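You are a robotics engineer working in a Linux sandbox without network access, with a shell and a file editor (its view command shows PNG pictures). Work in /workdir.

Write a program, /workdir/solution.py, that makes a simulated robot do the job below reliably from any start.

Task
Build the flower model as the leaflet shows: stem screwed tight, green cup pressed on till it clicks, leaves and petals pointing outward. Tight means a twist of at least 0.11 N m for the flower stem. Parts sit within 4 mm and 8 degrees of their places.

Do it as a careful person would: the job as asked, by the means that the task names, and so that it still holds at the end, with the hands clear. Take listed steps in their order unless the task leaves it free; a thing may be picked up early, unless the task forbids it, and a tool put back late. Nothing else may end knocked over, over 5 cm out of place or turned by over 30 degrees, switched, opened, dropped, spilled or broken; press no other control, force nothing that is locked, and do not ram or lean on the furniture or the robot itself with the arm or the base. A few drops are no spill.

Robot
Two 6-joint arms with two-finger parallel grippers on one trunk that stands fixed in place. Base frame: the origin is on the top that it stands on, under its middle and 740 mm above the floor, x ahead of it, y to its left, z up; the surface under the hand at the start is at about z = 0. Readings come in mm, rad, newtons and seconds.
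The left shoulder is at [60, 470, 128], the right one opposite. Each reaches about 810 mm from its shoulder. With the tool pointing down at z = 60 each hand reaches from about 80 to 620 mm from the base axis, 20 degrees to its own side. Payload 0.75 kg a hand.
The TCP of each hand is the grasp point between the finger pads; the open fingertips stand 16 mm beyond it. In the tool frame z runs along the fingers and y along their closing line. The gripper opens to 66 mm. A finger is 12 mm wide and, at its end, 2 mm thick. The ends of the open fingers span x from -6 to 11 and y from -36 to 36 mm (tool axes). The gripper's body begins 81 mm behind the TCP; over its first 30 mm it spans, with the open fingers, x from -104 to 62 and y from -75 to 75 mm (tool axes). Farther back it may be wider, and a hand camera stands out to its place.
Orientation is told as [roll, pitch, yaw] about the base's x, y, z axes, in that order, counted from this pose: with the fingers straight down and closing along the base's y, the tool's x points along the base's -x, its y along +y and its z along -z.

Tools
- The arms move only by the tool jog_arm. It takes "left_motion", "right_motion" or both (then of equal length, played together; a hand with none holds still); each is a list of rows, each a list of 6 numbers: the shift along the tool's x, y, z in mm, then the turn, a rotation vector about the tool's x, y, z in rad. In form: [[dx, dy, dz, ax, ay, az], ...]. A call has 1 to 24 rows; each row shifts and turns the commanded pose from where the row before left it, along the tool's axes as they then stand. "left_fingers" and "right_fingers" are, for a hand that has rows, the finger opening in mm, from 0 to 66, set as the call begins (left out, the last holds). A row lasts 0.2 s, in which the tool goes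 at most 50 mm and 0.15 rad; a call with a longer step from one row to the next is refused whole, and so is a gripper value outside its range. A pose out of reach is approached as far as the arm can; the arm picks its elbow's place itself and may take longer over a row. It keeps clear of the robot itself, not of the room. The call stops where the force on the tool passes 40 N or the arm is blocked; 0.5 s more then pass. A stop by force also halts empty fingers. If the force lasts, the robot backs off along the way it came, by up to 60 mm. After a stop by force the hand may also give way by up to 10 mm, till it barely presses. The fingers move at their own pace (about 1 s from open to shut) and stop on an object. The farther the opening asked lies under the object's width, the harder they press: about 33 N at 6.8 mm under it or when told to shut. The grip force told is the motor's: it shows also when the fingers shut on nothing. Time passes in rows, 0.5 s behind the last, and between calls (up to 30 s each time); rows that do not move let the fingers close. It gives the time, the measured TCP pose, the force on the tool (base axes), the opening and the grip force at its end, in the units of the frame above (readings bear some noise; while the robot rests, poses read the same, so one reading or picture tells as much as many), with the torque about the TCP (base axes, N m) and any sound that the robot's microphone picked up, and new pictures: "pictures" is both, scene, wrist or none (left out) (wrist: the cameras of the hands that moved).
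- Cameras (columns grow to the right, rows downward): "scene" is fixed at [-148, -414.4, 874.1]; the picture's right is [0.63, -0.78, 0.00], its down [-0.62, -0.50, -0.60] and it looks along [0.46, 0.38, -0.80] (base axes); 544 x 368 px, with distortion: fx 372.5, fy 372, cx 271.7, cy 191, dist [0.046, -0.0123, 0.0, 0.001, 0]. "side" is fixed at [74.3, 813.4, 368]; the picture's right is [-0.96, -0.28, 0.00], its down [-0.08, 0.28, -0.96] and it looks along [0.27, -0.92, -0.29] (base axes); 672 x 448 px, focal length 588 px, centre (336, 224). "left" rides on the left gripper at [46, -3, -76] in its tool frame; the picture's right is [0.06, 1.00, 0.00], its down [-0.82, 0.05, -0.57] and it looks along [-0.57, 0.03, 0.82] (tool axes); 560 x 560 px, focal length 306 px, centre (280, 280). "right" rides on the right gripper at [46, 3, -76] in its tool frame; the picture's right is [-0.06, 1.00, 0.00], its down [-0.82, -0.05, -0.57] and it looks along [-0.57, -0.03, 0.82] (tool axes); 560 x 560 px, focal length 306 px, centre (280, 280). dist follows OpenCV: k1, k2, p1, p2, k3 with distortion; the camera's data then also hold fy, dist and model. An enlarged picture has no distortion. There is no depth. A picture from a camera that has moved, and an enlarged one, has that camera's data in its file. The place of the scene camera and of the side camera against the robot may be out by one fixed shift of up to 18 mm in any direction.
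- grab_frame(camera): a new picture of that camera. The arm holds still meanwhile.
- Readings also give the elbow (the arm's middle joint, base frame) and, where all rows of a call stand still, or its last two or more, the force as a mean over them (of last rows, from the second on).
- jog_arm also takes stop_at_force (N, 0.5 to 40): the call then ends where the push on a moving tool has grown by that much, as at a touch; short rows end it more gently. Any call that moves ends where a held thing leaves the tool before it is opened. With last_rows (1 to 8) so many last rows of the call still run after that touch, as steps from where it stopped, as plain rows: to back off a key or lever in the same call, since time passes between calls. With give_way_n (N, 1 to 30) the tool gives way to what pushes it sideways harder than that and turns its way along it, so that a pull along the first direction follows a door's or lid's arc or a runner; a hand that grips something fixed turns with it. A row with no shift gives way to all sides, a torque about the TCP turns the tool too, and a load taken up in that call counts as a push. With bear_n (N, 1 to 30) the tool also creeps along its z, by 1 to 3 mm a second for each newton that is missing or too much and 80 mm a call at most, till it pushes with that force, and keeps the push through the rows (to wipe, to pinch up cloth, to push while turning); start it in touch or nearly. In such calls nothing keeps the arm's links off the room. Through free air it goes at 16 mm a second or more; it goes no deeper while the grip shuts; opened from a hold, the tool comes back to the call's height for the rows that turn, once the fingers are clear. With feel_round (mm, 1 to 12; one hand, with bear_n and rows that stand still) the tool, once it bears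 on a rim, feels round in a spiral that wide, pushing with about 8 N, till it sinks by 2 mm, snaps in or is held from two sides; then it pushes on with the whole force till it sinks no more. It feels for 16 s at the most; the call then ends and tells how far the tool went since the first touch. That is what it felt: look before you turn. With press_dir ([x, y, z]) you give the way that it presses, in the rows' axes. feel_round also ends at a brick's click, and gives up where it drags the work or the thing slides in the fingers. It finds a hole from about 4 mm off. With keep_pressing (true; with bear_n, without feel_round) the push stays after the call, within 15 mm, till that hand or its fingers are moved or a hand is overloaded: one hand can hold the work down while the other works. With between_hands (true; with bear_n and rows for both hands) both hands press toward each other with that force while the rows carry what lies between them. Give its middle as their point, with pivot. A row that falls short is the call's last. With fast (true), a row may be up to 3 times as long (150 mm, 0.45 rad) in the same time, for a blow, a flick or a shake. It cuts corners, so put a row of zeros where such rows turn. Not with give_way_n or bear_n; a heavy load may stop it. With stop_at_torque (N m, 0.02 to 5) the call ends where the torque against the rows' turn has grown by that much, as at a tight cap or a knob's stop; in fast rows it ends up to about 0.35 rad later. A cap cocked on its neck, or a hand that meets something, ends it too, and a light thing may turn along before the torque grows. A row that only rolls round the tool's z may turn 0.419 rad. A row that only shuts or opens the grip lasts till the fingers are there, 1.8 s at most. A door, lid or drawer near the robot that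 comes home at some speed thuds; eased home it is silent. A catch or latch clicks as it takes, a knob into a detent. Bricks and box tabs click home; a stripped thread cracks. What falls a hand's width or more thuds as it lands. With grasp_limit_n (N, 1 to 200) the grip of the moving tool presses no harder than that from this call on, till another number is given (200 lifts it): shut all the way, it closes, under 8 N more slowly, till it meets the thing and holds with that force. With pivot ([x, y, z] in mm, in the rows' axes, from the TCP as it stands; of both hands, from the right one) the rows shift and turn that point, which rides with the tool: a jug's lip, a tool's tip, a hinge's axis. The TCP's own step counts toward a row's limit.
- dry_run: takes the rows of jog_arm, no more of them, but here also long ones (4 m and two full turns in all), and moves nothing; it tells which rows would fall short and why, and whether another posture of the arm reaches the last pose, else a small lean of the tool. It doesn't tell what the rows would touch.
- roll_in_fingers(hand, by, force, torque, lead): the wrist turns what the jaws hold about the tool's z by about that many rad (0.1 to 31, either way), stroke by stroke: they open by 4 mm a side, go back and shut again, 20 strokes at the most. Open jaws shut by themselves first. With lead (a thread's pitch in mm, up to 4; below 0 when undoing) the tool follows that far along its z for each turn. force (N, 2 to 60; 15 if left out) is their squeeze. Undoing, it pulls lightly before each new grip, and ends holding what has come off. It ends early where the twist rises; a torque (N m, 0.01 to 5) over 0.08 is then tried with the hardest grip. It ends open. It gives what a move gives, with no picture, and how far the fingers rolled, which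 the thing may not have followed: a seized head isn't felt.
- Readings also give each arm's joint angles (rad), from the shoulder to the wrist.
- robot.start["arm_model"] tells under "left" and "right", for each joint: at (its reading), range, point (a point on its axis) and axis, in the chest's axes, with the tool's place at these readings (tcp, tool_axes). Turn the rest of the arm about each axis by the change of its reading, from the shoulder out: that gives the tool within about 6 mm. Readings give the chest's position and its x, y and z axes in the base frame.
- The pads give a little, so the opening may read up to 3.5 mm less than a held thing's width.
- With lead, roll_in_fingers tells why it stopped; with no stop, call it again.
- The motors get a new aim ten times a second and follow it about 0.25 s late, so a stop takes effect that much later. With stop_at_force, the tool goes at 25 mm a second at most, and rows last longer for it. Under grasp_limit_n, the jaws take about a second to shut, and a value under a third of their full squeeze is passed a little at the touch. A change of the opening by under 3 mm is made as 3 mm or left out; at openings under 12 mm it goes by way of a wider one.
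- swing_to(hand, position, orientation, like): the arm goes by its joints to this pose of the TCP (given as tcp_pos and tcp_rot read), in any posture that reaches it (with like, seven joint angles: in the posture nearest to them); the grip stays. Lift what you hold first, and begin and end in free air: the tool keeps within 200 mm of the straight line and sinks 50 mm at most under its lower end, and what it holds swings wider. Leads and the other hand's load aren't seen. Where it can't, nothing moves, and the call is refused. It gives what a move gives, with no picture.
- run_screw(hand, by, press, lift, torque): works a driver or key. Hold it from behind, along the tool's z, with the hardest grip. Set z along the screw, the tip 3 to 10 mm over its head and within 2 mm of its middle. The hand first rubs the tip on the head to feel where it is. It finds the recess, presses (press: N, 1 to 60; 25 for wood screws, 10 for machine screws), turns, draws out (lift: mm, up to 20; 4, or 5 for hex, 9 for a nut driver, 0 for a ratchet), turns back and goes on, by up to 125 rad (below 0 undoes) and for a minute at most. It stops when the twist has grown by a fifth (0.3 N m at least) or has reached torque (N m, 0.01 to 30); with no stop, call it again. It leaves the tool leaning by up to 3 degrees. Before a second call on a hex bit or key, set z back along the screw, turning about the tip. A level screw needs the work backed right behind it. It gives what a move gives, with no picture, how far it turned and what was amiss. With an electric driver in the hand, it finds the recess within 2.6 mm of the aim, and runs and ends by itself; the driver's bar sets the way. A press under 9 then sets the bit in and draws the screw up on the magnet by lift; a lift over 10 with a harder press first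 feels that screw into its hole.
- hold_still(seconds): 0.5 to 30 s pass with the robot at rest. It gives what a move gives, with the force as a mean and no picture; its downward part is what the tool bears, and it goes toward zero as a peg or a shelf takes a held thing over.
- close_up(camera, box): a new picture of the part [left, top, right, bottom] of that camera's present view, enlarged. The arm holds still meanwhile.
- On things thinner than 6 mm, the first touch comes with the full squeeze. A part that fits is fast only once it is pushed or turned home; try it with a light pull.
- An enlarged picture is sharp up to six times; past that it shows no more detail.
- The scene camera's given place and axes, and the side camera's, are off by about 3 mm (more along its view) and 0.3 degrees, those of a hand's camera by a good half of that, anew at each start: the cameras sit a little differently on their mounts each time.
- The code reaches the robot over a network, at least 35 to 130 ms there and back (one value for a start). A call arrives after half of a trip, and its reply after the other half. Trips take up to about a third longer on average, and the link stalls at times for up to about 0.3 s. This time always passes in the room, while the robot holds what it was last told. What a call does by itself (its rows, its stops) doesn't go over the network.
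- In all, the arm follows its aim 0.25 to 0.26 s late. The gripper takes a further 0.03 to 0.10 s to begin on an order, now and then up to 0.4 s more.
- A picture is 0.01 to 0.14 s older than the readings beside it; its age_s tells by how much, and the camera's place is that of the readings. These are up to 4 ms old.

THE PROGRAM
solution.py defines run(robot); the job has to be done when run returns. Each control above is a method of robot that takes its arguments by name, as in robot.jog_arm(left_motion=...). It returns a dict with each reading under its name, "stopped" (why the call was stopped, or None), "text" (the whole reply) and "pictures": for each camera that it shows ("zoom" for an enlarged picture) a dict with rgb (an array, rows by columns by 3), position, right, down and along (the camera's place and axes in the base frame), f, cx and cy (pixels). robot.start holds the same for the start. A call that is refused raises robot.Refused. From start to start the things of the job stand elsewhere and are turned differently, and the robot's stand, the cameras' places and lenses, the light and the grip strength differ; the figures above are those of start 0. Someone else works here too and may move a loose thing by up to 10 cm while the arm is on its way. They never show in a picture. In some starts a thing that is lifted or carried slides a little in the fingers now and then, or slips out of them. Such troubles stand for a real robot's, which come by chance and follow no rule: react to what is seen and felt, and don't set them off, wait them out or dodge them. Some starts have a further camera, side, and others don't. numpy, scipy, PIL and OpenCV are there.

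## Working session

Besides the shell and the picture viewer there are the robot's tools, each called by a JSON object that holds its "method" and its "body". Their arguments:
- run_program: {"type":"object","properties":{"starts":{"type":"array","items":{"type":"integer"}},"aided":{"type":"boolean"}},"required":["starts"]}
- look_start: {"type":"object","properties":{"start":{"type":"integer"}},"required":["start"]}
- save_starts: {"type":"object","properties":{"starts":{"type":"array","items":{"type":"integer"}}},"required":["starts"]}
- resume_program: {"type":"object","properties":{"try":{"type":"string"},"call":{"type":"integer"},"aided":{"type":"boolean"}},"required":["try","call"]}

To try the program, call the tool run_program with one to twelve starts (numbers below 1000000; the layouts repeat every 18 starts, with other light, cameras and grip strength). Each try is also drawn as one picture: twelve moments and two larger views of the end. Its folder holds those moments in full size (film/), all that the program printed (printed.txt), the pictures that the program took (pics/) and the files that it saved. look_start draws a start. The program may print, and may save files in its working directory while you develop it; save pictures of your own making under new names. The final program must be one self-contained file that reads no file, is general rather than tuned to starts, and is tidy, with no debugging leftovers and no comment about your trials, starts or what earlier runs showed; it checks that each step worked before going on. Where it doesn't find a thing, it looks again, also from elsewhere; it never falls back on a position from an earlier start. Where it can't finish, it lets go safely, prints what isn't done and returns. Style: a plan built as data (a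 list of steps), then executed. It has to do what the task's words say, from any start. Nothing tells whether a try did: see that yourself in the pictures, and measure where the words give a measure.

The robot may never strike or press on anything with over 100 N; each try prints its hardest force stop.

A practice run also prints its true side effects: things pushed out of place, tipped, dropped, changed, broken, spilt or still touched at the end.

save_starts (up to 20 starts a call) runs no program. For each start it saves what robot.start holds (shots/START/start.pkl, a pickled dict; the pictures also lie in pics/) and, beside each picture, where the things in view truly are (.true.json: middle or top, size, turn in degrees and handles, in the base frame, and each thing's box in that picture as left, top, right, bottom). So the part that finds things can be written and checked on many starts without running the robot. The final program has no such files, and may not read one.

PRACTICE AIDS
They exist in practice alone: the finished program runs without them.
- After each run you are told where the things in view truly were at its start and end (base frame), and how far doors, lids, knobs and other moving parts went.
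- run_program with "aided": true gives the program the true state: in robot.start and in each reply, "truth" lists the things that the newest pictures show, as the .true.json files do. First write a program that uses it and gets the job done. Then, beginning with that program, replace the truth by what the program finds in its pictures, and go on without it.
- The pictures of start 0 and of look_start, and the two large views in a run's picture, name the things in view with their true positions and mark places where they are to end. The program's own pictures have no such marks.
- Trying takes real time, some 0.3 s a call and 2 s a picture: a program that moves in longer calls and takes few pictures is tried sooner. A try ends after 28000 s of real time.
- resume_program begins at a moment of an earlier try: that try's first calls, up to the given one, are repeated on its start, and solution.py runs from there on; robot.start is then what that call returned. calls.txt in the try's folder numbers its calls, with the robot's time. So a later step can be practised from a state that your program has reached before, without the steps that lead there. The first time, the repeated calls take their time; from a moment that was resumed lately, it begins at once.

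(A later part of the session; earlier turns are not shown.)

View /tmp/ends095.png

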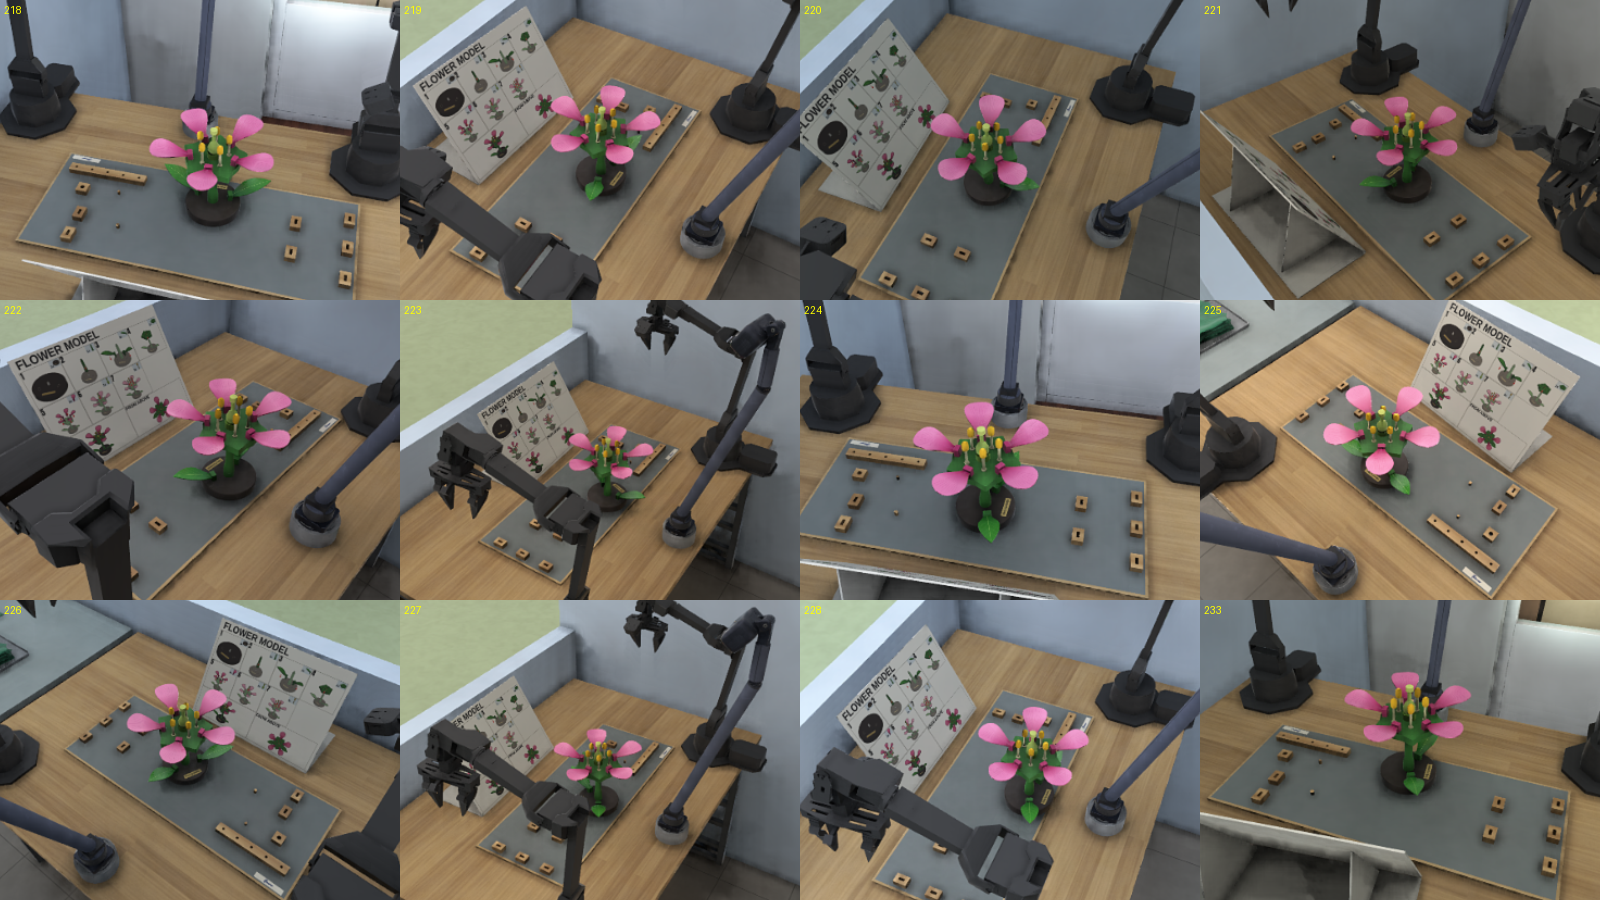

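{"method": "run_program", "body": {"starts": [229,230,231,232,234,235]}}

```text
start 229: the program ran to its end; ended at 989 s after 759 calls; force stops 0; side effects: none; picture: runs/096_start229/film.png
truly, at the start (base frame, mm): flower model base middle [269.0, 67.0, 26.0], turned -57.0 degrees; model petal middle [128.0, 280.0, 4.0], turned -149.0 degrees; model petal middle [274.0, 429.0, 15.0], turned -137.0 degrees; model petal middle [489.0, 372.0, 8.0], turned 178.0 degrees; model petal middle [291.0, 245.0, 35.0], turned -89.0 degrees; model petal middle [381.0, 247.0, 35.0], turned -89.0 degrees; model leaf middle [459.0, -257.0, 41.0], turned -89.0 degrees; model leaf middle [394.0, -258.0, 41.0], turned -89.0 degrees; model stamen middle [249.0, -114.0, 44.0], turned -89.0 degrees; model stamen middle [250.0, -156.0, 44.0], turned -89.0 degrees; model stamen middle [251.0, -198.0, 44.0], turned -89.0 degrees; model stamen middle [251.0, -240.0, 44.0], turned -89.0 degrees; model stamen middle [252.0, -282.0, 44.0], turned -89.0 degrees; model pistil middle [196.0, -65.0, 47.0], turned -143.0 degrees; flower stem middle [302.0, -149.0, 67.0], turned -89.0 degrees; sepal cup middle [396.0, -112.0, 34.0], turned -89.0 degrees
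truly, at the end (base frame, mm): flower model base middle [268.0, 66.0, 26.0], turned -56.0 degrees; model petal middle [344.0, 14.0, 184.0], turned -35.0 degrees; model petal middle [242.0, -22.0, 184.0], turned -107.0 degrees; model petal middle [176.0, 65.0, 184.0], turned -179.0 degrees; model petal middle [342.0, 122.0, 185.0], turned 37.0 degrees; model petal middle [238.0, 153.0, 185.0], turned 109.0 degrees; model leaf middle [288.0, -17.0, 50.0], turned -76.0 degrees; model leaf middle [200.0, 118.0, 50.0], turned 144.0 degrees; model stamen middle [279.0, 99.0, 194.0], turned 149.0 degrees; model stamen middle [240.0, 85.0, 194.0], turned 111.0 degrees; model stamen middle [279.0, 34.0, 194.0], turned -100.0 degrees; model stamen middle [241.0, 45.0, 194.0], turned -128.0 degrees; model stamen middle [302.0, 67.0, 194.0], turned -116.0 degrees; model pistil middle [268.0, 66.0, 213.0], turned -124.0 degrees; flower stem middle [268.0, 66.0, 91.0], turned -98.0 degrees; sepal cup middle [262.0, 62.0, 163.0], turned -53.0 degrees
The flower is built.

start 230: the program ran to its end; ended at 1124 s after 817 calls; force stops 0; side effects: none; picture: runs/096_start230/film.png
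truly, at the start (base frame, mm): flower model base middle [354.0, 7.0, 26.0], turned -90.0 degrees; model petal middle [128.0, 319.0, 4.0], turned -95.0 degrees; model petal middle [345.0, 284.0, 35.0], turned -90.0 degrees; model petal middle [508.0, 347.0, 8.0], turned -155.0 degrees; model petal middle [300.0, 164.0, 35.0], turned -90.0 degrees; model petal middle [390.0, 164.0, 35.0], turned -90.0 degrees; model leaf middle [460.0, -340.0, 41.0], turned -90.0 degrees; model leaf middle [395.0, -340.0, 41.0], turned -90.0 degrees; model stamen middle [253.0, -195.0, 44.0], turned -90.0 degrees; model stamen middle [253.0, -237.0, 44.0], turned -90.0 degrees; model stamen middle [253.0, -279.0, 44.0], turned -90.0 degrees; model stamen middle [253.0, -321.0, 44.0], turned -90.0 degrees; model stamen middle [253.0, -363.0, 44.0], turned -90.0 degrees; model pistil middle [328.0, -386.0, 47.0], turned -83.0 degrees; flower stem middle [305.0, -230.0, 67.0], turned -90.0 degrees; sepal cup middle [400.0, -195.0, 34.0], turned -90.0 degrees
truly, at the end (base frame, mm): flower model base middle [353.0, 7.0, 26.0], turned -90.0 degrees; model petal middle [379.0, 95.0, 186.0], turned 73.0 degrees; model petal middle [277.0, 60.0, 184.0], turned 145.0 degrees; model petal middle [383.0, -80.0, 184.0], turned -71.0 degrees; model petal middle [445.0, 9.0, 185.0], turned 1.0 degrees; model petal middle [279.0, -48.0, 183.0], turned -143.0 degrees; model leaf middle [323.0, -73.0, 50.0], turned -110.0 degrees; model leaf middle [324.0, 88.0, 50.0], turned 109.0 degrees; model stamen middle [379.0, 27.0, 195.0], turned -140.0 degrees; model stamen middle [341.0, 39.0, 195.0], turned 112.0 degrees; model stamen middle [318.0, 6.0, 194.0], turned -100.0 degrees; model stamen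 middle [380.0, -13.0, 194.0], turned -41.0 degrees; model stamen middle [342.0, -26.0, 194.0], turned -62.0 degrees; model pistil middle [352.0, 6.0, 213.0], turned -58.0 degrees; flower stem middle [353.0, 7.0, 91.0], turned -79.0 degrees; sepal cup middle [345.0, 7.0, 163.0], turned -89.0 degrees
The flower is built.

start 231: the program ran to its end; ended at 1021 s after 769 calls; force stops 0; side effects: none; picture: runs/096_start231/film.png
truly, at the start (base frame, mm): flower model base middle [350.0, -17.0, 26.0], turned -12.0 degrees; model petal middle [199.0, 316.0, 15.0], turned 4.0 degrees; model petal middle [330.0, 283.0, 35.0], turned -89.0 degrees; model petal middle [497.0, 357.0, 4.0], turned -72.0 degrees; model petal middle [286.0, 163.0, 35.0], turned -89.0 degrees; model petal middle [376.0, 164.0, 35.0], turned -89.0 degrees; model leaf middle [501.0, -376.0, 3.0], turned -108.0 degrees; model leaf middle [329.0, -402.0, 7.0], turned 116.0 degrees; model stamen middle [245.0, -197.0, 44.0], turned -89.0 degrees; model stamen middle [245.0, -239.0, 44.0], turned -89.0 degrees; model stamen middle [246.0, -281.0, 44.0], turned -89.0 degrees; model stamen middle [247.0, -323.0, 44.0], turned -89.0 degrees; model stamen middle [247.0, -365.0, 44.0], turned -89.0 degrees; model pistil middle [211.0, -376.0, 47.0], turned 107.0 degrees; flower stem middle [297.0, -231.0, 67.0], turned -89.0 degrees; sepal cup middle [391.0, -195.0, 34.0], turned -89.0 degrees
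truly, at the end (base frame, mm): flower model base middle [350.0, -17.0, 26.0], turned -12.0 degrees; model petal middle [442.0, -8.0, 185.0], turned 6.0 degrees; model petal middle [369.0, 72.0, 185.0], turned 78.0 degrees; model petal middle [387.0, -102.0, 184.0], turned -66.0 degrees; model petal middle [270.0, 29.0, 184.0], turned 150.0 degrees; model petal middle [281.0, -79.0, 184.0], turned -138.0 degrees; model leaf middle [422.0, -63.0, 50.0], turned -32.0 degrees; model leaf middle [265.0, -29.0, 50.0], turned -172.0 degrees; model stamen middle [375.0, 5.0, 194.0], turned -124.0 degrees; model stamen middle [316.0, -22.0, 194.0], turned -98.0 degrees; model stamen middle [379.0, -35.0, 194.0], turned -59.0 degrees; model stamen middle [343.0, -51.0, 194.0], turned -71.0 degrees; model stamen middle [336.0, 13.0, 194.0], turned 85.0 degrees; model pistil middle [350.0, -18.0, 213.0], turned 175.0 degrees; flower stem middle [350.0, -17.0, 91.0], turned -104.0 degrees; sepal cup middle [343.0, -18.0, 163.0], turned -84.0 degrees
The flower is built.

start 232: the program ran to its end; ended at 1055 s after 810 calls; force stops 0; side effects: none; picture: runs/096_start232/film.png
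truly, at the start (base frame, mm): flower model base middle [256.0, 46.0, 26.0], turned 87.0 degrees; model petal middle [258.0, 398.0, 14.0], turned -45.0 degrees; model petal middle [345.0, 334.0, 35.0], turned -90.0 degrees; model petal middle [430.0, 334.0, 35.0], turned -90.0 degrees; model petal middle [300.0, 214.0, 35.0], turned -90.0 degrees; model petal middle [390.0, 214.0, 35.0], turned -90.0 degrees; model leaf middle [460.0, -290.0, 41.0], turned -90.0 degrees; model leaf middle [395.0, -290.0, 41.0], turned -90.0 degrees; model stamen middle [253.0, -145.0, 44.0], turned -90.0 degrees; model stamen middle [253.0, -187.0, 44.0], turned -90.0 degrees; model stamen middle [253.0, -229.0, 44.0], turned -90.0 degrees; model stamen middle [253.0, -271.0, 44.0], turned -90.0 degrees; model stamen middle [253.0, -313.0, 44.0], turned -90.0 degrees; model pistil middle [196.0, -188.0, 47.0], turned 141.0 degrees; flower stem middle [305.0, -180.0, 67.0], turned -90.0 degrees; sepal cup middle [400.0, -145.0, 34.0], turned -90.0 degrees
truly, at the end (base frame, mm): flower model base middle [256.0, 46.0, 26.0], turned 87.0 degrees; model petal middle [327.0, -13.0, 184.0], turned -40.0 degrees; model petal middle [164.0, 51.0, 184.0], turned 176.0 degrees; model petal middle [222.0, -40.0, 184.0], turned -112.0 degrees; model petal middle [334.0, 95.0, 185.0], turned 32.0 degrees; model petal middle [234.0, 135.0, 185.0], turned 104.0 degrees; model leaf middle [281.0, -36.0, 50.0], turned -73.0 degrees; model leaf middle [290.0, 125.0, 50.0], turned 67.0 degrees; model stamen middle [230.0, 67.0, 194.0], turned 143.0 degrees; model stamen middle [269.0, 77.0, 194.0], turned 53.0 degrees; model stamen middle [227.0, 27.0, 194.0], turned -86.0 degrees; model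 stamen middle [264.0, 12.0, 194.0], turned -71.0 degrees; model stamen middle [290.0, 43.0, 194.0], turned -70.0 degrees; model pistil middle [256.0, 45.0, 213.0], turned 163.0 degrees; flower stem middle [256.0, 46.0, 91.0], turned -85.0 degrees; sepal cup middle [250.0, 41.0, 163.0], turned -58.0 degrees
The flower is built.

start 234: the program ran to its end; ended at 1560 s after 871 calls; force stops 0; side effects: none; picture: runs/096_start234/film.png
truly, at the start (base frame, mm): flower model base middle [338.0, -11.0, 26.0], turned 87.0 degrees; model petal middle [213.0, 347.0, 5.0], turned 25.0 degrees; model petal middle [345.0, 284.0, 35.0], turned -90.0 degrees; model petal middle [430.0, 284.0, 35.0], turned -90.0 degrees; model petal middle [300.0, 164.0, 35.0], turned -90.0 degrees; model petal middle [390.0, 164.0, 35.0], turned -90.0 degrees; model leaf middle [460.0, -340.0, 41.0], turned -90.0 degrees; model leaf middle [341.0, -431.0, 3.0], turned -166.0 degrees; model stamen middle [253.0, -195.0, 44.0], turned -90.0 degrees; model stamen middle [253.0, -237.0, 44.0], turned -90.0 degrees; model stamen middle [253.0, -279.0, 44.0], turned -90.0 degrees; model stamen middle [253.0, -321.0, 44.0], turned -90.0 degrees; model stamen middle [253.0, -363.0, 44.0], turned -90.0 degrees; model pistil middle [278.0, -137.0, 47.0], turned 37.0 degrees; flower stem middle [305.0, -230.0, 67.0], turned -90.0 degrees; sepal cup middle [400.0, -195.0, 34.0], turned -90.0 degrees
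truly, at the end (base frame, mm): flower model base middle [339.0, -12.0, 26.0], turned 86.0 degrees; model petal middle [213.0, 347.0, 5.0], turned 25.0 degrees; model petal middle [345.0, 284.0, 35.0], turned -90.0 degrees; model petal middle [430.0, 284.0, 35.0], turned -90.0 degrees; model petal middle [300.0, 164.0, 35.0], turned -90.0 degrees; model petal middle [390.0, 164.0, 35.0], turned -90.0 degrees; model leaf middle [373.0, 66.0, 50.0], turned 66.0 degrees; model leaf middle [362.0, -95.0, 50.0], turned -74.0 degrees; model stamen middle [253.0, -195.0, 44.0], turned -90.0 degrees; model stamen middle [253.0, -237.0, 44.0], turned -90.0 degrees; model stamen middle [253.0, -279.0, 44.0], turned -90.0 degrees; model stamen middle [253.0, -321.0, 44.0], turned -90.0 degrees; model stamen middle [253.0, -363.0, 44.0], turned -90.0 degrees; model pistil middle [278.0, -137.0, 47.0], turned 37.0 degrees; flower stem middle [339.0, -12.0, 91.0], turned -73.0 degrees; sepal cup middle [504.0, -101.0, 57.0], turned -84.0 degrees
set the cup on the stem: the right arm was stopped: stopped in row 21 (right hand): the held thing left the tool; the commanded pose is now the measured one
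set the cup on the stem: no cup is to be seen
set the cup on the stem: no cup is to be seen
set the cup on the stem: no cup is to be seen
set the cup on the stem: no cup is to be seen
set the cup on the stem: no cup is to be seen
set the cup on the stem: no cup is to be seen
set the cup on the stem: no cup is to be seen
Not done: set the cup on the stem; press the cup till it clicks; put in petal 1; put in petal 2; put in petal 3; put in petal 4; put in petal 5; put in the pistil; put in stamen 1; put in stamen 2; put in stamen 3; put in stamen 4; put in stamen 5; set the cup level; check the flower

start 235: the program ran to its end; ended at 1011 s after 813 calls; force stops 0; side effects: none; picture: runs/096_start235/film.png
truly, at the start (base frame, mm): flower model base middle [332.0, 121.0, 26.0], turned -175.0 degrees; model petal middle [126.0, 320.0, 4.0], turned -31.0 degrees; model petal middle [343.0, 392.0, 35.0], turned -90.0 degrees; model petal middle [510.0, 430.0, 5.0], turned 116.0 degrees; model petal middle [297.0, 272.0, 35.0], turned -90.0 degrees; model petal middle [387.0, 272.0, 35.0], turned -90.0 degrees; model leaf middle [474.0, -306.0, 7.0], turned 96.0 degrees; model leaf middle [391.0, -233.0, 41.0], turned -90.0 degrees; model stamen middle [249.0, -87.0, 44.0], turned -90.0 degrees; model stamen middle [249.0, -129.0, 44.0], turned -90.0 degrees; model stamen middle [249.0, -171.0, 44.0], turned -90.0 degrees; model stamen middle [249.0, -213.0, 44.0], turned -90.0 degrees; model stamen middle [248.0, -255.0, 44.0], turned -90.0 degrees; model pistil middle [296.0, -249.0, 47.0], turned -95.0 degrees; flower stem middle [301.0, -122.0, 67.0], turned -90.0 degrees; sepal cup middle [396.0, -87.0, 34.0], turned -90.0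 degrees
truly, at the end (base frame, mm): flower model base middle [332.0, 121.0, 26.0], turned -175.0 degrees; model petal middle [381.0, 197.0, 187.0], turned 58.0 degrees; model petal middle [421.0, 97.0, 185.0], turned -14.0 degrees; model petal middle [337.0, 28.0, 183.0], turned -86.0 degrees; model petal middle [273.0, 191.0, 186.0], turned 129.0 degrees; model petal middle [246.0, 86.0, 183.0], turned -159.0 degrees; model leaf middle [409.0, 158.0, 50.0], turned 25.0 degrees; model leaf middle [249.0, 143.0, 50.0], turned 165.0 degrees; model stamen middle [329.0, 153.0, 195.0], turned -90.0 degrees; model stamen middle [363.0, 132.0, 195.0], turned -145.0 degrees; model stamen middle [298.0, 128.0, 194.0], turned -76.0 degrees; model stamen middle [313.0, 91.0, 194.0], turned 12.0 degrees; model stamen middle [353.0, 93.0, 194.0], turned 178.0 degrees; model pistil middle [331.0, 119.0, 214.0], turned -167.0 degrees; flower stem middle [332.0, 121.0, 91.0], turned -64.0 degrees; sepal cup middle [324.0, 122.0, 163.0], turned -105.0 degrees
The flower is built.
```

View /workdir/runs/096_start234/film.png

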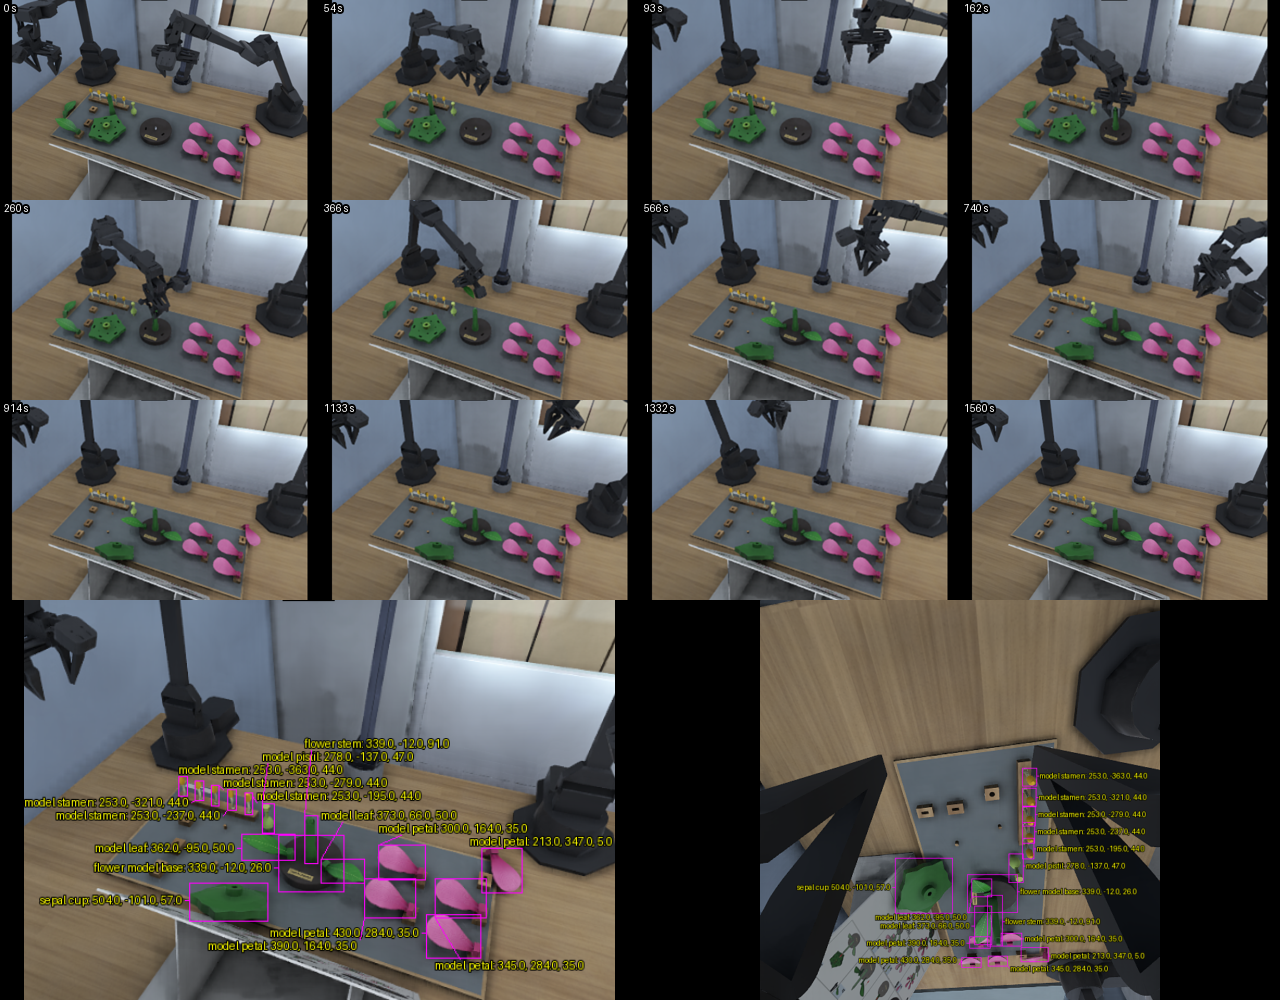

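```bash
cd /workdir; md5sum solution.py; grep -n "left the tool" runs/096_start234/calls.txt | cut -c1-300; wc -l runs/096_start234/calls.txt; head -c 600 runs/096_start234/calls.txt; ls runs/096_start234/pics | grep png | wc -l; cat src/f_find.py
```

```text
5ae50f3ea30579cce97db0cdba7667ba  solution.py
871 runs/096_start234/calls.txt
1 3.4 s jog_arm
2 6.2 s jog_arm
3 8.6 s jog_arm
4 8.6 s grab_frame
5 12.0 s jog_arm
6 12.0 s grab_frame
7 12.3 s close_up
8 14.0 s jog_arm
9 14.0 s close_up
10 16.9 s jog_arm
11 16.9 s close_up
12 22.1 s jog_arm
13 22.2 s close_up
14 27.6 s jog_arm
15 29.6 s jog_arm
16 29.6 s close_up
17 34.3 s jog_arm
18 34.4 s close_up
19 37.6 s jog_arm
20 40.1 s jog_arm
21 40.2 s grab_frame
22 43.7 s jog_arm
23 43.7 s grab_frame
24 44.2 s close_up
25 45.7 s jog_arm
26 45.8 s close_up
27 48.7 s jog_arm
28 48.7 s close_up
29 54.3 s jog_arm
30 54.4 s close_up
31 59.8 s jog_arm
32 61.8 s jog_arm
33 61.9 s close319


# ----------------------------------------------------------------------------
# Finding things: blobs of a paint are matched with silhouettes, and the best matches are fitted.
# ----------------------------------------------------------------------------
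def resting_poses(kind, floor):
    """Poses over the origin, each with a flag that tells whether the thing stands upright in it."""
    for roll, pitch, height in kind.rests:
        upright = roll == 0 and pitch < 10
        period = kind.period if upright else 360
        for yaw in np.arange(0, period or 1, 15 if period != 72 else 9):
            T = turn(Z, yaw * DEG) @ turn(Y, pitch * DEG) @ turn(X, roll * DEG)
            yield shift(0, 0, floor + height - put(T, kind.shape.points)[:, 2].min()) @ T, upright


def matches(picture, evidence, centre, area, kind, floor):
    """Poses in which the kind's patch would explain the blob at centre, with a score for each."""
    depth = put(inv(picture.eye), picture.on_level(centre, floor + 25))[2]
    zoom = min(30 / kind.patch.radius, 1.5) * depth / picture.f
    side, border = 80, 25
    corner = centre - (side / 2 + border) / zoom
    crop = cv2.warpAffine(np.float32(evidence), np.c_[np.eye(2) * zoom, (0.5 - corner) * zoom - 0.5],
                          (side + 2 * border,) * 2, borderValue=0.5)
    found = []
    for T, upright in resting_poses(kind, floor):
        middle = put(T, kind.patch.middle)
        start = picture.on_level(centre, middle[2])
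        inside = filled((picture.triangles(kind.patch, shift(start - middle) @ T)[0] - centre) * zoom + side / 2,
                        (side, side))
        if not 0.3 < area * zoom ** 2 / (inside.sum() + 1) < 15:
            continue
        ring = grown(inside, 4) & ~grown(inside, 1)
        template = (inside / max(inside.sum(), 1) - 0.6 * ring / max(ring.sum(), 1)).astype(np.float32)
        _, score, _, place = cv2.minMaxLoc(cv2.matchTemplate(crop, template, cv2.TM_CCORR))
        spot = picture.on_level(centre + (np.array(place) - border) / zoom, middle[2])
        found.append((score + 0.03 * upright, kind, shift(spot - middle) @ T, upright))
    return found


def identify(picture, candidates, others, sure):
    """The best fit among these matches, as a kind and a fit."""
    best, tried = None, []
    candidates = sorted(candidates, key=lambda match: -match[0])
    for score, kind, T, upright in candidates:
        if score < max(0.42, candidates[0][0] - 0.22) or len(tried) == 14 or best and best[1].score > 0.85:
            break
        if any(kind is other and norm(gap_between(T, U)[3:]) < 20 * DEG for other, U in tried):
            continue
        tried.append((kind, T))
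        tilt = math.hypot(0.03 if upright else 0.25, 0 if sure else 0.05)
        prior = belief(T, (12, 12, 5 if sure else 15), (tilt, tilt, 0.3), np.eye(4), kind.patch.middle)
        found = fit([picture], kind.bare if upright and kind is not PISTIL else kind.shape, T, 7, prior, others, 100)
        if found.seen >= 25 and (best is None or found.score > best[1].score):
            best = kind, found
    return best if best and best[1].score > 0.5 else None


def discover(picture, kinds, known, floors, sure=True):
    """Things of these kinds in the picture, apart from the known (shape, pose) pairs.
    floors gives the heights at which a thing at a pixel may lie. sure: the camera's place is well known."""
    known, found = list(known), []
    for paint in dict.fromkeys(kind.paint for kind in kinds):
        painted, given_up = picture.mask(paint), np.zeros(picture.rgb.shape[:2], bool)
        painted = ~grown(~grown(painted, picture.f / 300), picture.f / 300)
        kin, fresh = [PAINT[name] for name in (GREENS if paint in GREENS else [paint])], True
        while fresh:
            fresh = False
            alike = [item for item in known if np.isin(item[0].paint, kin).any()]  # against the others, a part shows
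            hidden = grown(picture.cover(picture.screens + alike), picture.f / 100)
            evidence = np.where(hidden | grown(picture.cover(known), picture.f / 100) & ~painted, 0.5, painted)
            blobs = (painted & ~hidden & ~given_up).astype(np.uint8)
            _, labels, stats, centres = cv2.connectedComponentsWithStats(blobs)
            for k in 1 + np.argsort(-stats[1:, cv2.CC_STAT_AREA]):
                area, centre = stats[k, cv2.CC_STAT_AREA], centres[k] + 0.5
                place = picture.on_level(centre, 30)
                far = put(inv(picture.eye), place)[2]
                if not (-120 < place[0] < 680 and abs(place[1]) < 680 and norm(place - picture.eye[:3, 3]) < 640
                        and area * (far / picture.f) ** 2 > 60):
                    continue
                attempts = (identify(picture, [match for kind in kinds if kind.paint == paint
                                               for match in matches(picture, evidence, centre, area, kind, floor)],
                                     known, sure) for floor in floors(centre))
                best = max(filter(None, attempts), key=lambda attempt: attempt[1].score, default=None)
                if best:
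                    found.append(best)
                    known.append((best[0].shape, best[1].pose))
                    fresh = len(found) < 20
                    break
                given_up |= labels == k
    return found
```

```bash
cd /workdir; cat src/c_parts.py; awk '$2>440 && $2<560' runs/096_start234/calls.txt | tr '\n' ';'
```

```text
# ----------------------------------------------------------------------------
# The kit. A part's origin is where it sits on its seat; z is up, x is along a blade.
# ----------------------------------------------------------------------------
def slot_mark(T):
    return moved(T, decal(oblong(3.3, 7.3, 0.02), "hole"))


def base_shapes():
    body = lathe([(65, -BASE_THICK), (65.7, -3), (65.1, -0.8), (63.5, 0)], "slate", n=48)
    stud = lathe([(3.9, 0), (3.9, 11), (3.1, 12)], "steel")
    label = moved(shift(47, 0, 0), decal(oblong(6.05, 26.05, 0.1), "label"))
    return Shape(body, stud, label, *map(slot_mark, LEAF_SEATS)), Shape(label)


def tray_shape():
    holders = [(x, y, 17, 12) for x, y in ((-85, 356), (0, 356), (85, 356), (-45, 236), (45, 236), (50, -265.5),
                                           (115, -265.5))] + [(-28, -291, 14, 14), (-93, -250, 11, 100.5)]
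    return Shape(decal(oblong(*TRAY_HALF, 0), "felt"),
                 loft([oblong(*(TRAY_HALF + 5), z) for z in (-TRAY_TOP, -0.1)], "blank"),
                 *(moved(shift(x, y, 0), loft([oblong(hx, hy, z) for z in (0, 15)], "wood"))
                   for x, y, hx, hy in holders))


def cup_shape():
    fifth = ((63.0, 0), (62.55, 18), (75.8, 34.3), (76.5, 36), (75.8, 37.7), (62.55, 54))
    rim = np.array([rot(Z * (72 * k + a) * DEG) @ X * r for k in range(5) for r, a in fifth])
    return Shape(loft([rim - 15 * Z, rim], "green side", ("green side", "green")),
                 lathe([(16, -CUP_FOOT), (16, -23), (60, -15.1)], "blank"),
                 lathe([(14, 0), (14, BOSS)], "blank", ("blank", "lime"), 24),
                 decal(circle(5.3, BOSS + 0.02), "hole"), *map(slot_mark, PETAL_SEATS),
                 *(moved(T, decal(circle(3.3, 0.02, 16), "hole")) for T in STAMEN_SEATS))


def bladed_shapes(stations, block_paint, blade_paint):
    """A block with a tab and a blade. Stations are x, z and half width."""
    block = loft([oblong(4 + r, 7 + r, z, r) for r, z in ((0.5, 0.1), (1.5, 0.7), (2, 2), (2, 17), (1.5, 18.3),
                                                          (0.5, 18.9))], block_paint)
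    across = np.linspace(-1, 1, 7)
    tops = [np.c_[np.full(7, x), w * across, z + 0.007 * (w * across) ** 2] for x, z, w in stations]
    blade = loft([np.vstack([top - 2.7 * Z, top[::-1]]) for top in tops], blade_paint)
    tab = loft([oblong(2.7, 6.8, z) for z in (-14, 0.5)], block_paint)
    bare = Shape(block, blade)
    return Shape(block, blade, tab), bare, bare


def turned_shapes(profile, paints, *firsts):
    """A round part: whole, and from each of these points of its profile on."""
    return [Shape(lathe(profile[k:], paints[k:])) for k in (0, *firsts)]


def finger_shape(gap):
    pieces = []
    for side in (1, -1):
        rings = []
        for z, back, front, inner, outer in ((-62, -29.7, 23.2, 7.9, 39.5), (16, -1.4, 8.45, -0.05, 2.15)):
            low, high = sorted((side * (gap / 2 + inner), side * (gap / 2 + outer)))
            rings.append([[front, high, z], [back, high, z], [back, low, z], [front, low, z]])
        pieces.append(loft(rings, "finger", ("blank", "finger")))
        pieces.append(moved(shift(14, side * (gap / 2 + 42), 0),
                            loft([oblong(14, 30, z) for z in (-66, -47)], "blank")))
    return Shape(*pieces)


def grip(z, yaw=0.0, lean=0.0, x=0.0):
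    """The tool's pose in a part's frame, with the middle of the fingertips at (x, 0, z). Angles are degrees."""
    return tool_pose([x, 0, z], yaw * DEG, lean * DEG) @ shift(-TIPS)


def blade_grips(behind, over):
    """On the block's sides, the camera behind the block or over the blade. The hand leans toward the blade by these."""
    return [Grip(grip(5 + 0.15 * max(out - 10, 0), yaw, out if yaw else -out, -0.1 * max(out - 5, 0)), 14.0,
                 0.6 * bool(yaw) + (out / 30) ** 2) for yaw, outward in ((0, behind), (180, over)) for out in outward]


def awkward_grips():
    """From behind on the block of a blade that lies on its back; on the neck of one whose block is out of reach."""
    return ([Grip(grip(13, yaw, -lean if yaw else lean), 14.0, 6 + (lean - 140) / 10 + bool(yaw))
             for yaw in (0, 180) for lean in range(140, 165, 4)]
            + [Grip(grip(z, yaw, out if yaw else -out, x), width, 4 + x / 5 + (out / 40) ** 2)
               for x, z, width in ((4, 11, 17), (13, 12, 25), (21, 16, 34)) for yaw in (0, 180)
               for out in range(-60, 31, 10)])


def round_grips(z, width, leans, cost=0.0, yaws=(0,)):
    return [Grip(grip(z + (z < 5) * 5.5 * math.sin(lean * DEG), yaw, lean), width,
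                 cost + (lean / 35) ** 2 + 0.3 * (lean < 0)) for lean in leans for yaw in yaws]


class Kind:
    """bare: the shape without what a seat hides. patch: the piece that has the telling paint.
    depth: how far it sinks into or onto its seat. period: the turn about z after which it is the same, or 0.
    rests: roll and pitch (degrees) in which it may be found, and how high its lowest point is then.
    grips: those by which it can be seated. other_grips only serve to lay it down anew."""

    def __init__(self, name, count, shapes, paint, depth, period, rests, grips=(), other_grips=()):
        self.name, self.count, self.paint, self.depth, self.period = name, count, paint, depth, period
        self.shape, self.bare, self.patch = shapes
        self.rests, self.grips, self.all_grips = rests, grips, [*grips, *other_grips]
        self.spins = [turn(Z, a * DEG) for a in range(0, 360, period or 15)]
        self.cloud = self.shape.cloud(5.0 if self.shape.radius < 100 else 12.0)


Grip = namedtuple("Grip", "tool width cost")
TIPS, PADS, EDGE = np.array([[3.5, 0, 16], [3.5, 0, 11], [7.5, 0, 16]])  # points of the fingers, in the tool's frame
TRAY_HALF = np.array([149.5, 375])
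TRAY_TOP, BASE_THICK, STEM_SHOULDER, CUP_FOOT, BOSS = 8.0, 24.0, 105.0, 36.5, 14.5
STEM_FOOT, BLOCK_WIDTH, SOFT = 0.3, 18.0, 0.75
LEVEL_LEANS = (70, 85, 100, -70, -85, -100)
CUP_TOP = STEM_FOOT + STEM_SHOULDER + CUP_FOOT
LEAF_SEATS = [turn(Z, a * DEG) @ shift(40, 0, 0) for a in (70, -70)]
PETAL_SEATS = [turn(Z, 72 * k * DEG) @ shift(51, 0, 0) for k in range(5)]
STAMEN_SEATS = [turn(Z, (72 * k + 36) * DEG) @ shift(34, 0, 0) for k in range(5)]
RIM_SPOTS = [put(T, 19 * Z) for T in PETAL_SEATS] + [put(T, 28 * X) for T in STAMEN_SEATS]  # blocks and corners

TRAY = Kind("tray", 1, [tray_shape()] * 3, "felt", 0, 360, ())
HOLDERS = np.vstack([TRAY.cloud[TRAY.cloud[:, 2] > 1], [-41, -201, 6], [61, -166, 6]])  # with the tray's two pegs
SHEET = Shape(moved(turn(Y, -60 * DEG) @ shift(153, 0, 0), decal(oblong(153, 212, 0), "paper")))
BOARD = Kind("leaflet", 1, [SHEET] * 3, "paper", 0, 360, ())
BASE = Kind("base", 1, [base_shapes()[k] for k in (0, 0, 1)], "label", 0, 360, [(0, 0, 0)])
CUP = Kind("cup", 1, [cup_shape()] * 3, "green", 12, 72, [(0, 0, 0), (0, 22, 0)],
           round_grips(1.5, 28, (0, 10, 20, 30), yaws=range(0, 72, 12)))
STEM = Kind("stem", 1, turned_shapes([(13, 0), (13, 21), (9.5, 41.5), (9, STEM_SHOULDER), (5, STEM_SHOULDER + 0.01),
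                                      (5, 116), (4, 117)], ["green"] * 6, 0, 0), "green", 12, 0,
            [(0, 0, 0), (0, 92, 0)], round_grips(65, 18.5, (0, 15, 30, 45, 55)), round_grips(50, 18.5, LEVEL_LEANS))
LEAF = Kind("leaf", 2, bladed_shapes(
    [(5.5, 13.3, 8.1), (12.5, 18.1, 10.2), (19.6, 22.6, 13.9), (27.6, 27.4, 18.2), (36.4, 32.3, 21.3),
     (45.1, 36.9, 22.0), (54.0, 41.1, 20.9), (62.9, 44.8, 18.5), (71.6, 48.2, 14.9), (80.5, 51.1, 10.0),
     (87.6, 53.1, 5.0), (93.7, 54.7, 0.5)], "green", "green"), "green", 14, 360,
    [(0, 3, 1), (0, 35, 0), (45, 30, 0), (-45, 30, 0), (180, -24, 0), (84, -15, 0), (-84, -15, 0)],
    blade_grips((20, 25), (4, 9, 14, 20, 25)), blade_grips(range(-75, 26, 15), range(-75, 26, 15)) + awkward_grips())
PETAL = Kind("petal", 5, bladed_shapes(
    [(5.5, 12.9, 7.9), (13.5, 16.5, 10.5), (21.7, 20.0, 15.0), (29.7, 23.1, 20.2), (37.7, 25.9, 24.9),
     (45.8, 28.6, 28.7), (53.8, 31.0, 30.8), (62.0, 33.1, 30.8), (68.3, 34.5, 28.9), (74.0, 35.7, 25.6),
     (78.8, 36.6, 20.9), (82.8, 37.3, 14.6), (85.3, 37.6, 7.7), (86.1, 37.7, 2.1)], "magenta", "pink"), "pink", 14, 360,
    [(0, 3, 1), (0, 26, 0), (40, 22, 0), (-40, 22, 0), (180, -18, 0), (84, -20, 0), (-84, -20, 0)],
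    blade_grips(range(-40, 21, 10), range(-40, 21, 10)),
    blade_grips(range(-70, 21, 15), range(-70, 21, 15)) + awkward_grips())
PISTIL = Kind("pistil", 1, turned_shapes(
    [(4, -14), (5, -13), (5, 0), (8, 0.01), (12.2, 5.3), (13, 15), (9, 24), (4, 30), (4, 48.7), (8, 52.7), (8, 61.8),
     (5.4, 64)], ["lime"] * 11, 3, 0), "lime", 14, 0, [(0, 0, 0), (0, 96, 0)],
    round_grips(7, 26, (0, 15, 30, 40, 50, 58, -15, -30, -40, -50)),
    round_grips(12, 26, LEVEL_LEANS) + round_grips(57, 16, LEVEL_LEANS, 5))
STAMEN = Kind("stamen", 5, turned_shapes(
    [(2, -14), (3, -13), (3, 0), (5.2, 0.01), (5.2, 2.9), (2.8, 2.91), (2.8, 36), (6.4, 38.5), (6.8, 45), (6.45, 52.2),
     (3, 56)], ["cream"] * 6 + ["yellow"] * 4, 3, 6), "yellow", 14, 0, [(0, 0, 1), (0, 89, 0)],
    round_grips(40, 13.6, (0, 10, 20, 30, 40, 50, -45)) + round_grips(45, 13.6, (5, 15, 45, 52, 58, -40, -52), 1)
    + round_grips(40, 13.6, (-15, -30), 3),  # in these two, the camera sees it end on
    round_grips(45, 13.6, LEVEL_LEANS) + round_grips(14, 5.6, LEVEL_LEANS, 5))
STALK = Shape(*(moved(T, (shape.points, shape.faces, shape.paint))
                for T, shape in ((np.eye(4), BASE.shape), (shift(0, 0, STEM_FOOT), STEM.shape))))
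293 442.8 s jog_arm;294 448.2 s jog_arm;295 453.5 s jog_arm;296 455.1 s jog_arm;297 455.1 s close_up;298 456.3 s jog_arm;299 457.5 s jog_arm;300 458.6 s jog_arm;301 460.0 s jog_arm;302 461.8 s jog_arm;303 461.8 s close_up;304 463.5 s jog_arm;305 463.6 s grab_frame;306 463.7 s close_up;307 464.6 s jog_arm;308 465.8 s jog_arm;309 465.8 s close_up;310 466.6 s jog_arm;311 468.0 s jog_arm;312 468.8 s jog_arm;313 469.5 s jog_arm;314 470.7 s jog_arm;315 471.6 s jog_arm;316 471.7 s close_up;317 478.1 s jog_arm;318 483.4 s jog_arm;319 485.2 s jog_arm;320 485.2 s close_up;321 486.1 s jog_arm;322 486.2 s close_up;323 487.0 s jog_arm;324 487.8 s jog_arm;325 488.7 s jog_arm;326 489.5 s jog_arm;327 490.6 s jog_arm;328 491.4 s jog_arm;329 492.4 s jog_arm;330 493.4 s jog_arm;331 494.1 s jog_arm;332 494.9 s jog_arm;333 495.7 s jog_arm;334 496.4 s jog_arm;335 497.4 s jog_arm;336 499.0 s jog_arm;337 499.0 s close_up;338 502.2 s jog_arm;339 502.3 s close_up;340 504.1 s jog_arm;341 504.2 s grab_frame;342 504.3 s close_up;343 505.2 s jog_arm;344 506.3 s jog_arm;345 506.4 s close_up;346 507.2 s jog_arm;347 508.5 s jog_arm;348 509.7 s jog_arm;349 510.7 s jog_arm;350 510.7 s close_up;351 516.0 s jog_arm;352 517.1 s jog_arm;353 518.3 s jog_arm;354 518.4 s grab_frame;355 519.0 s close_up;356 522.5 s jog_arm;357 522.6 s grab_frame;358 528.3 s jog_arm;359 528.4 s grab_frame;360 529.0 s close_up;361 534.9 s jog_arm;362 536.9 s jog_arm;363 536.9 s grab_frame;364 541.4 s jog_arm;365 541.5 s grab_frame;366 542.0 s close_up;367 545.0 s jog_arm;368 545.0 s grab_frame;369 548.3 s jog_arm;370 548.4 s grab_frame;371 551.8 s jog_arm;372 551.9 s grab_frame;373 552.3 s close_up;374 555.0 s jog_arm;375 555.1 s grab_frame;376 559.2 s jog_arm;
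```

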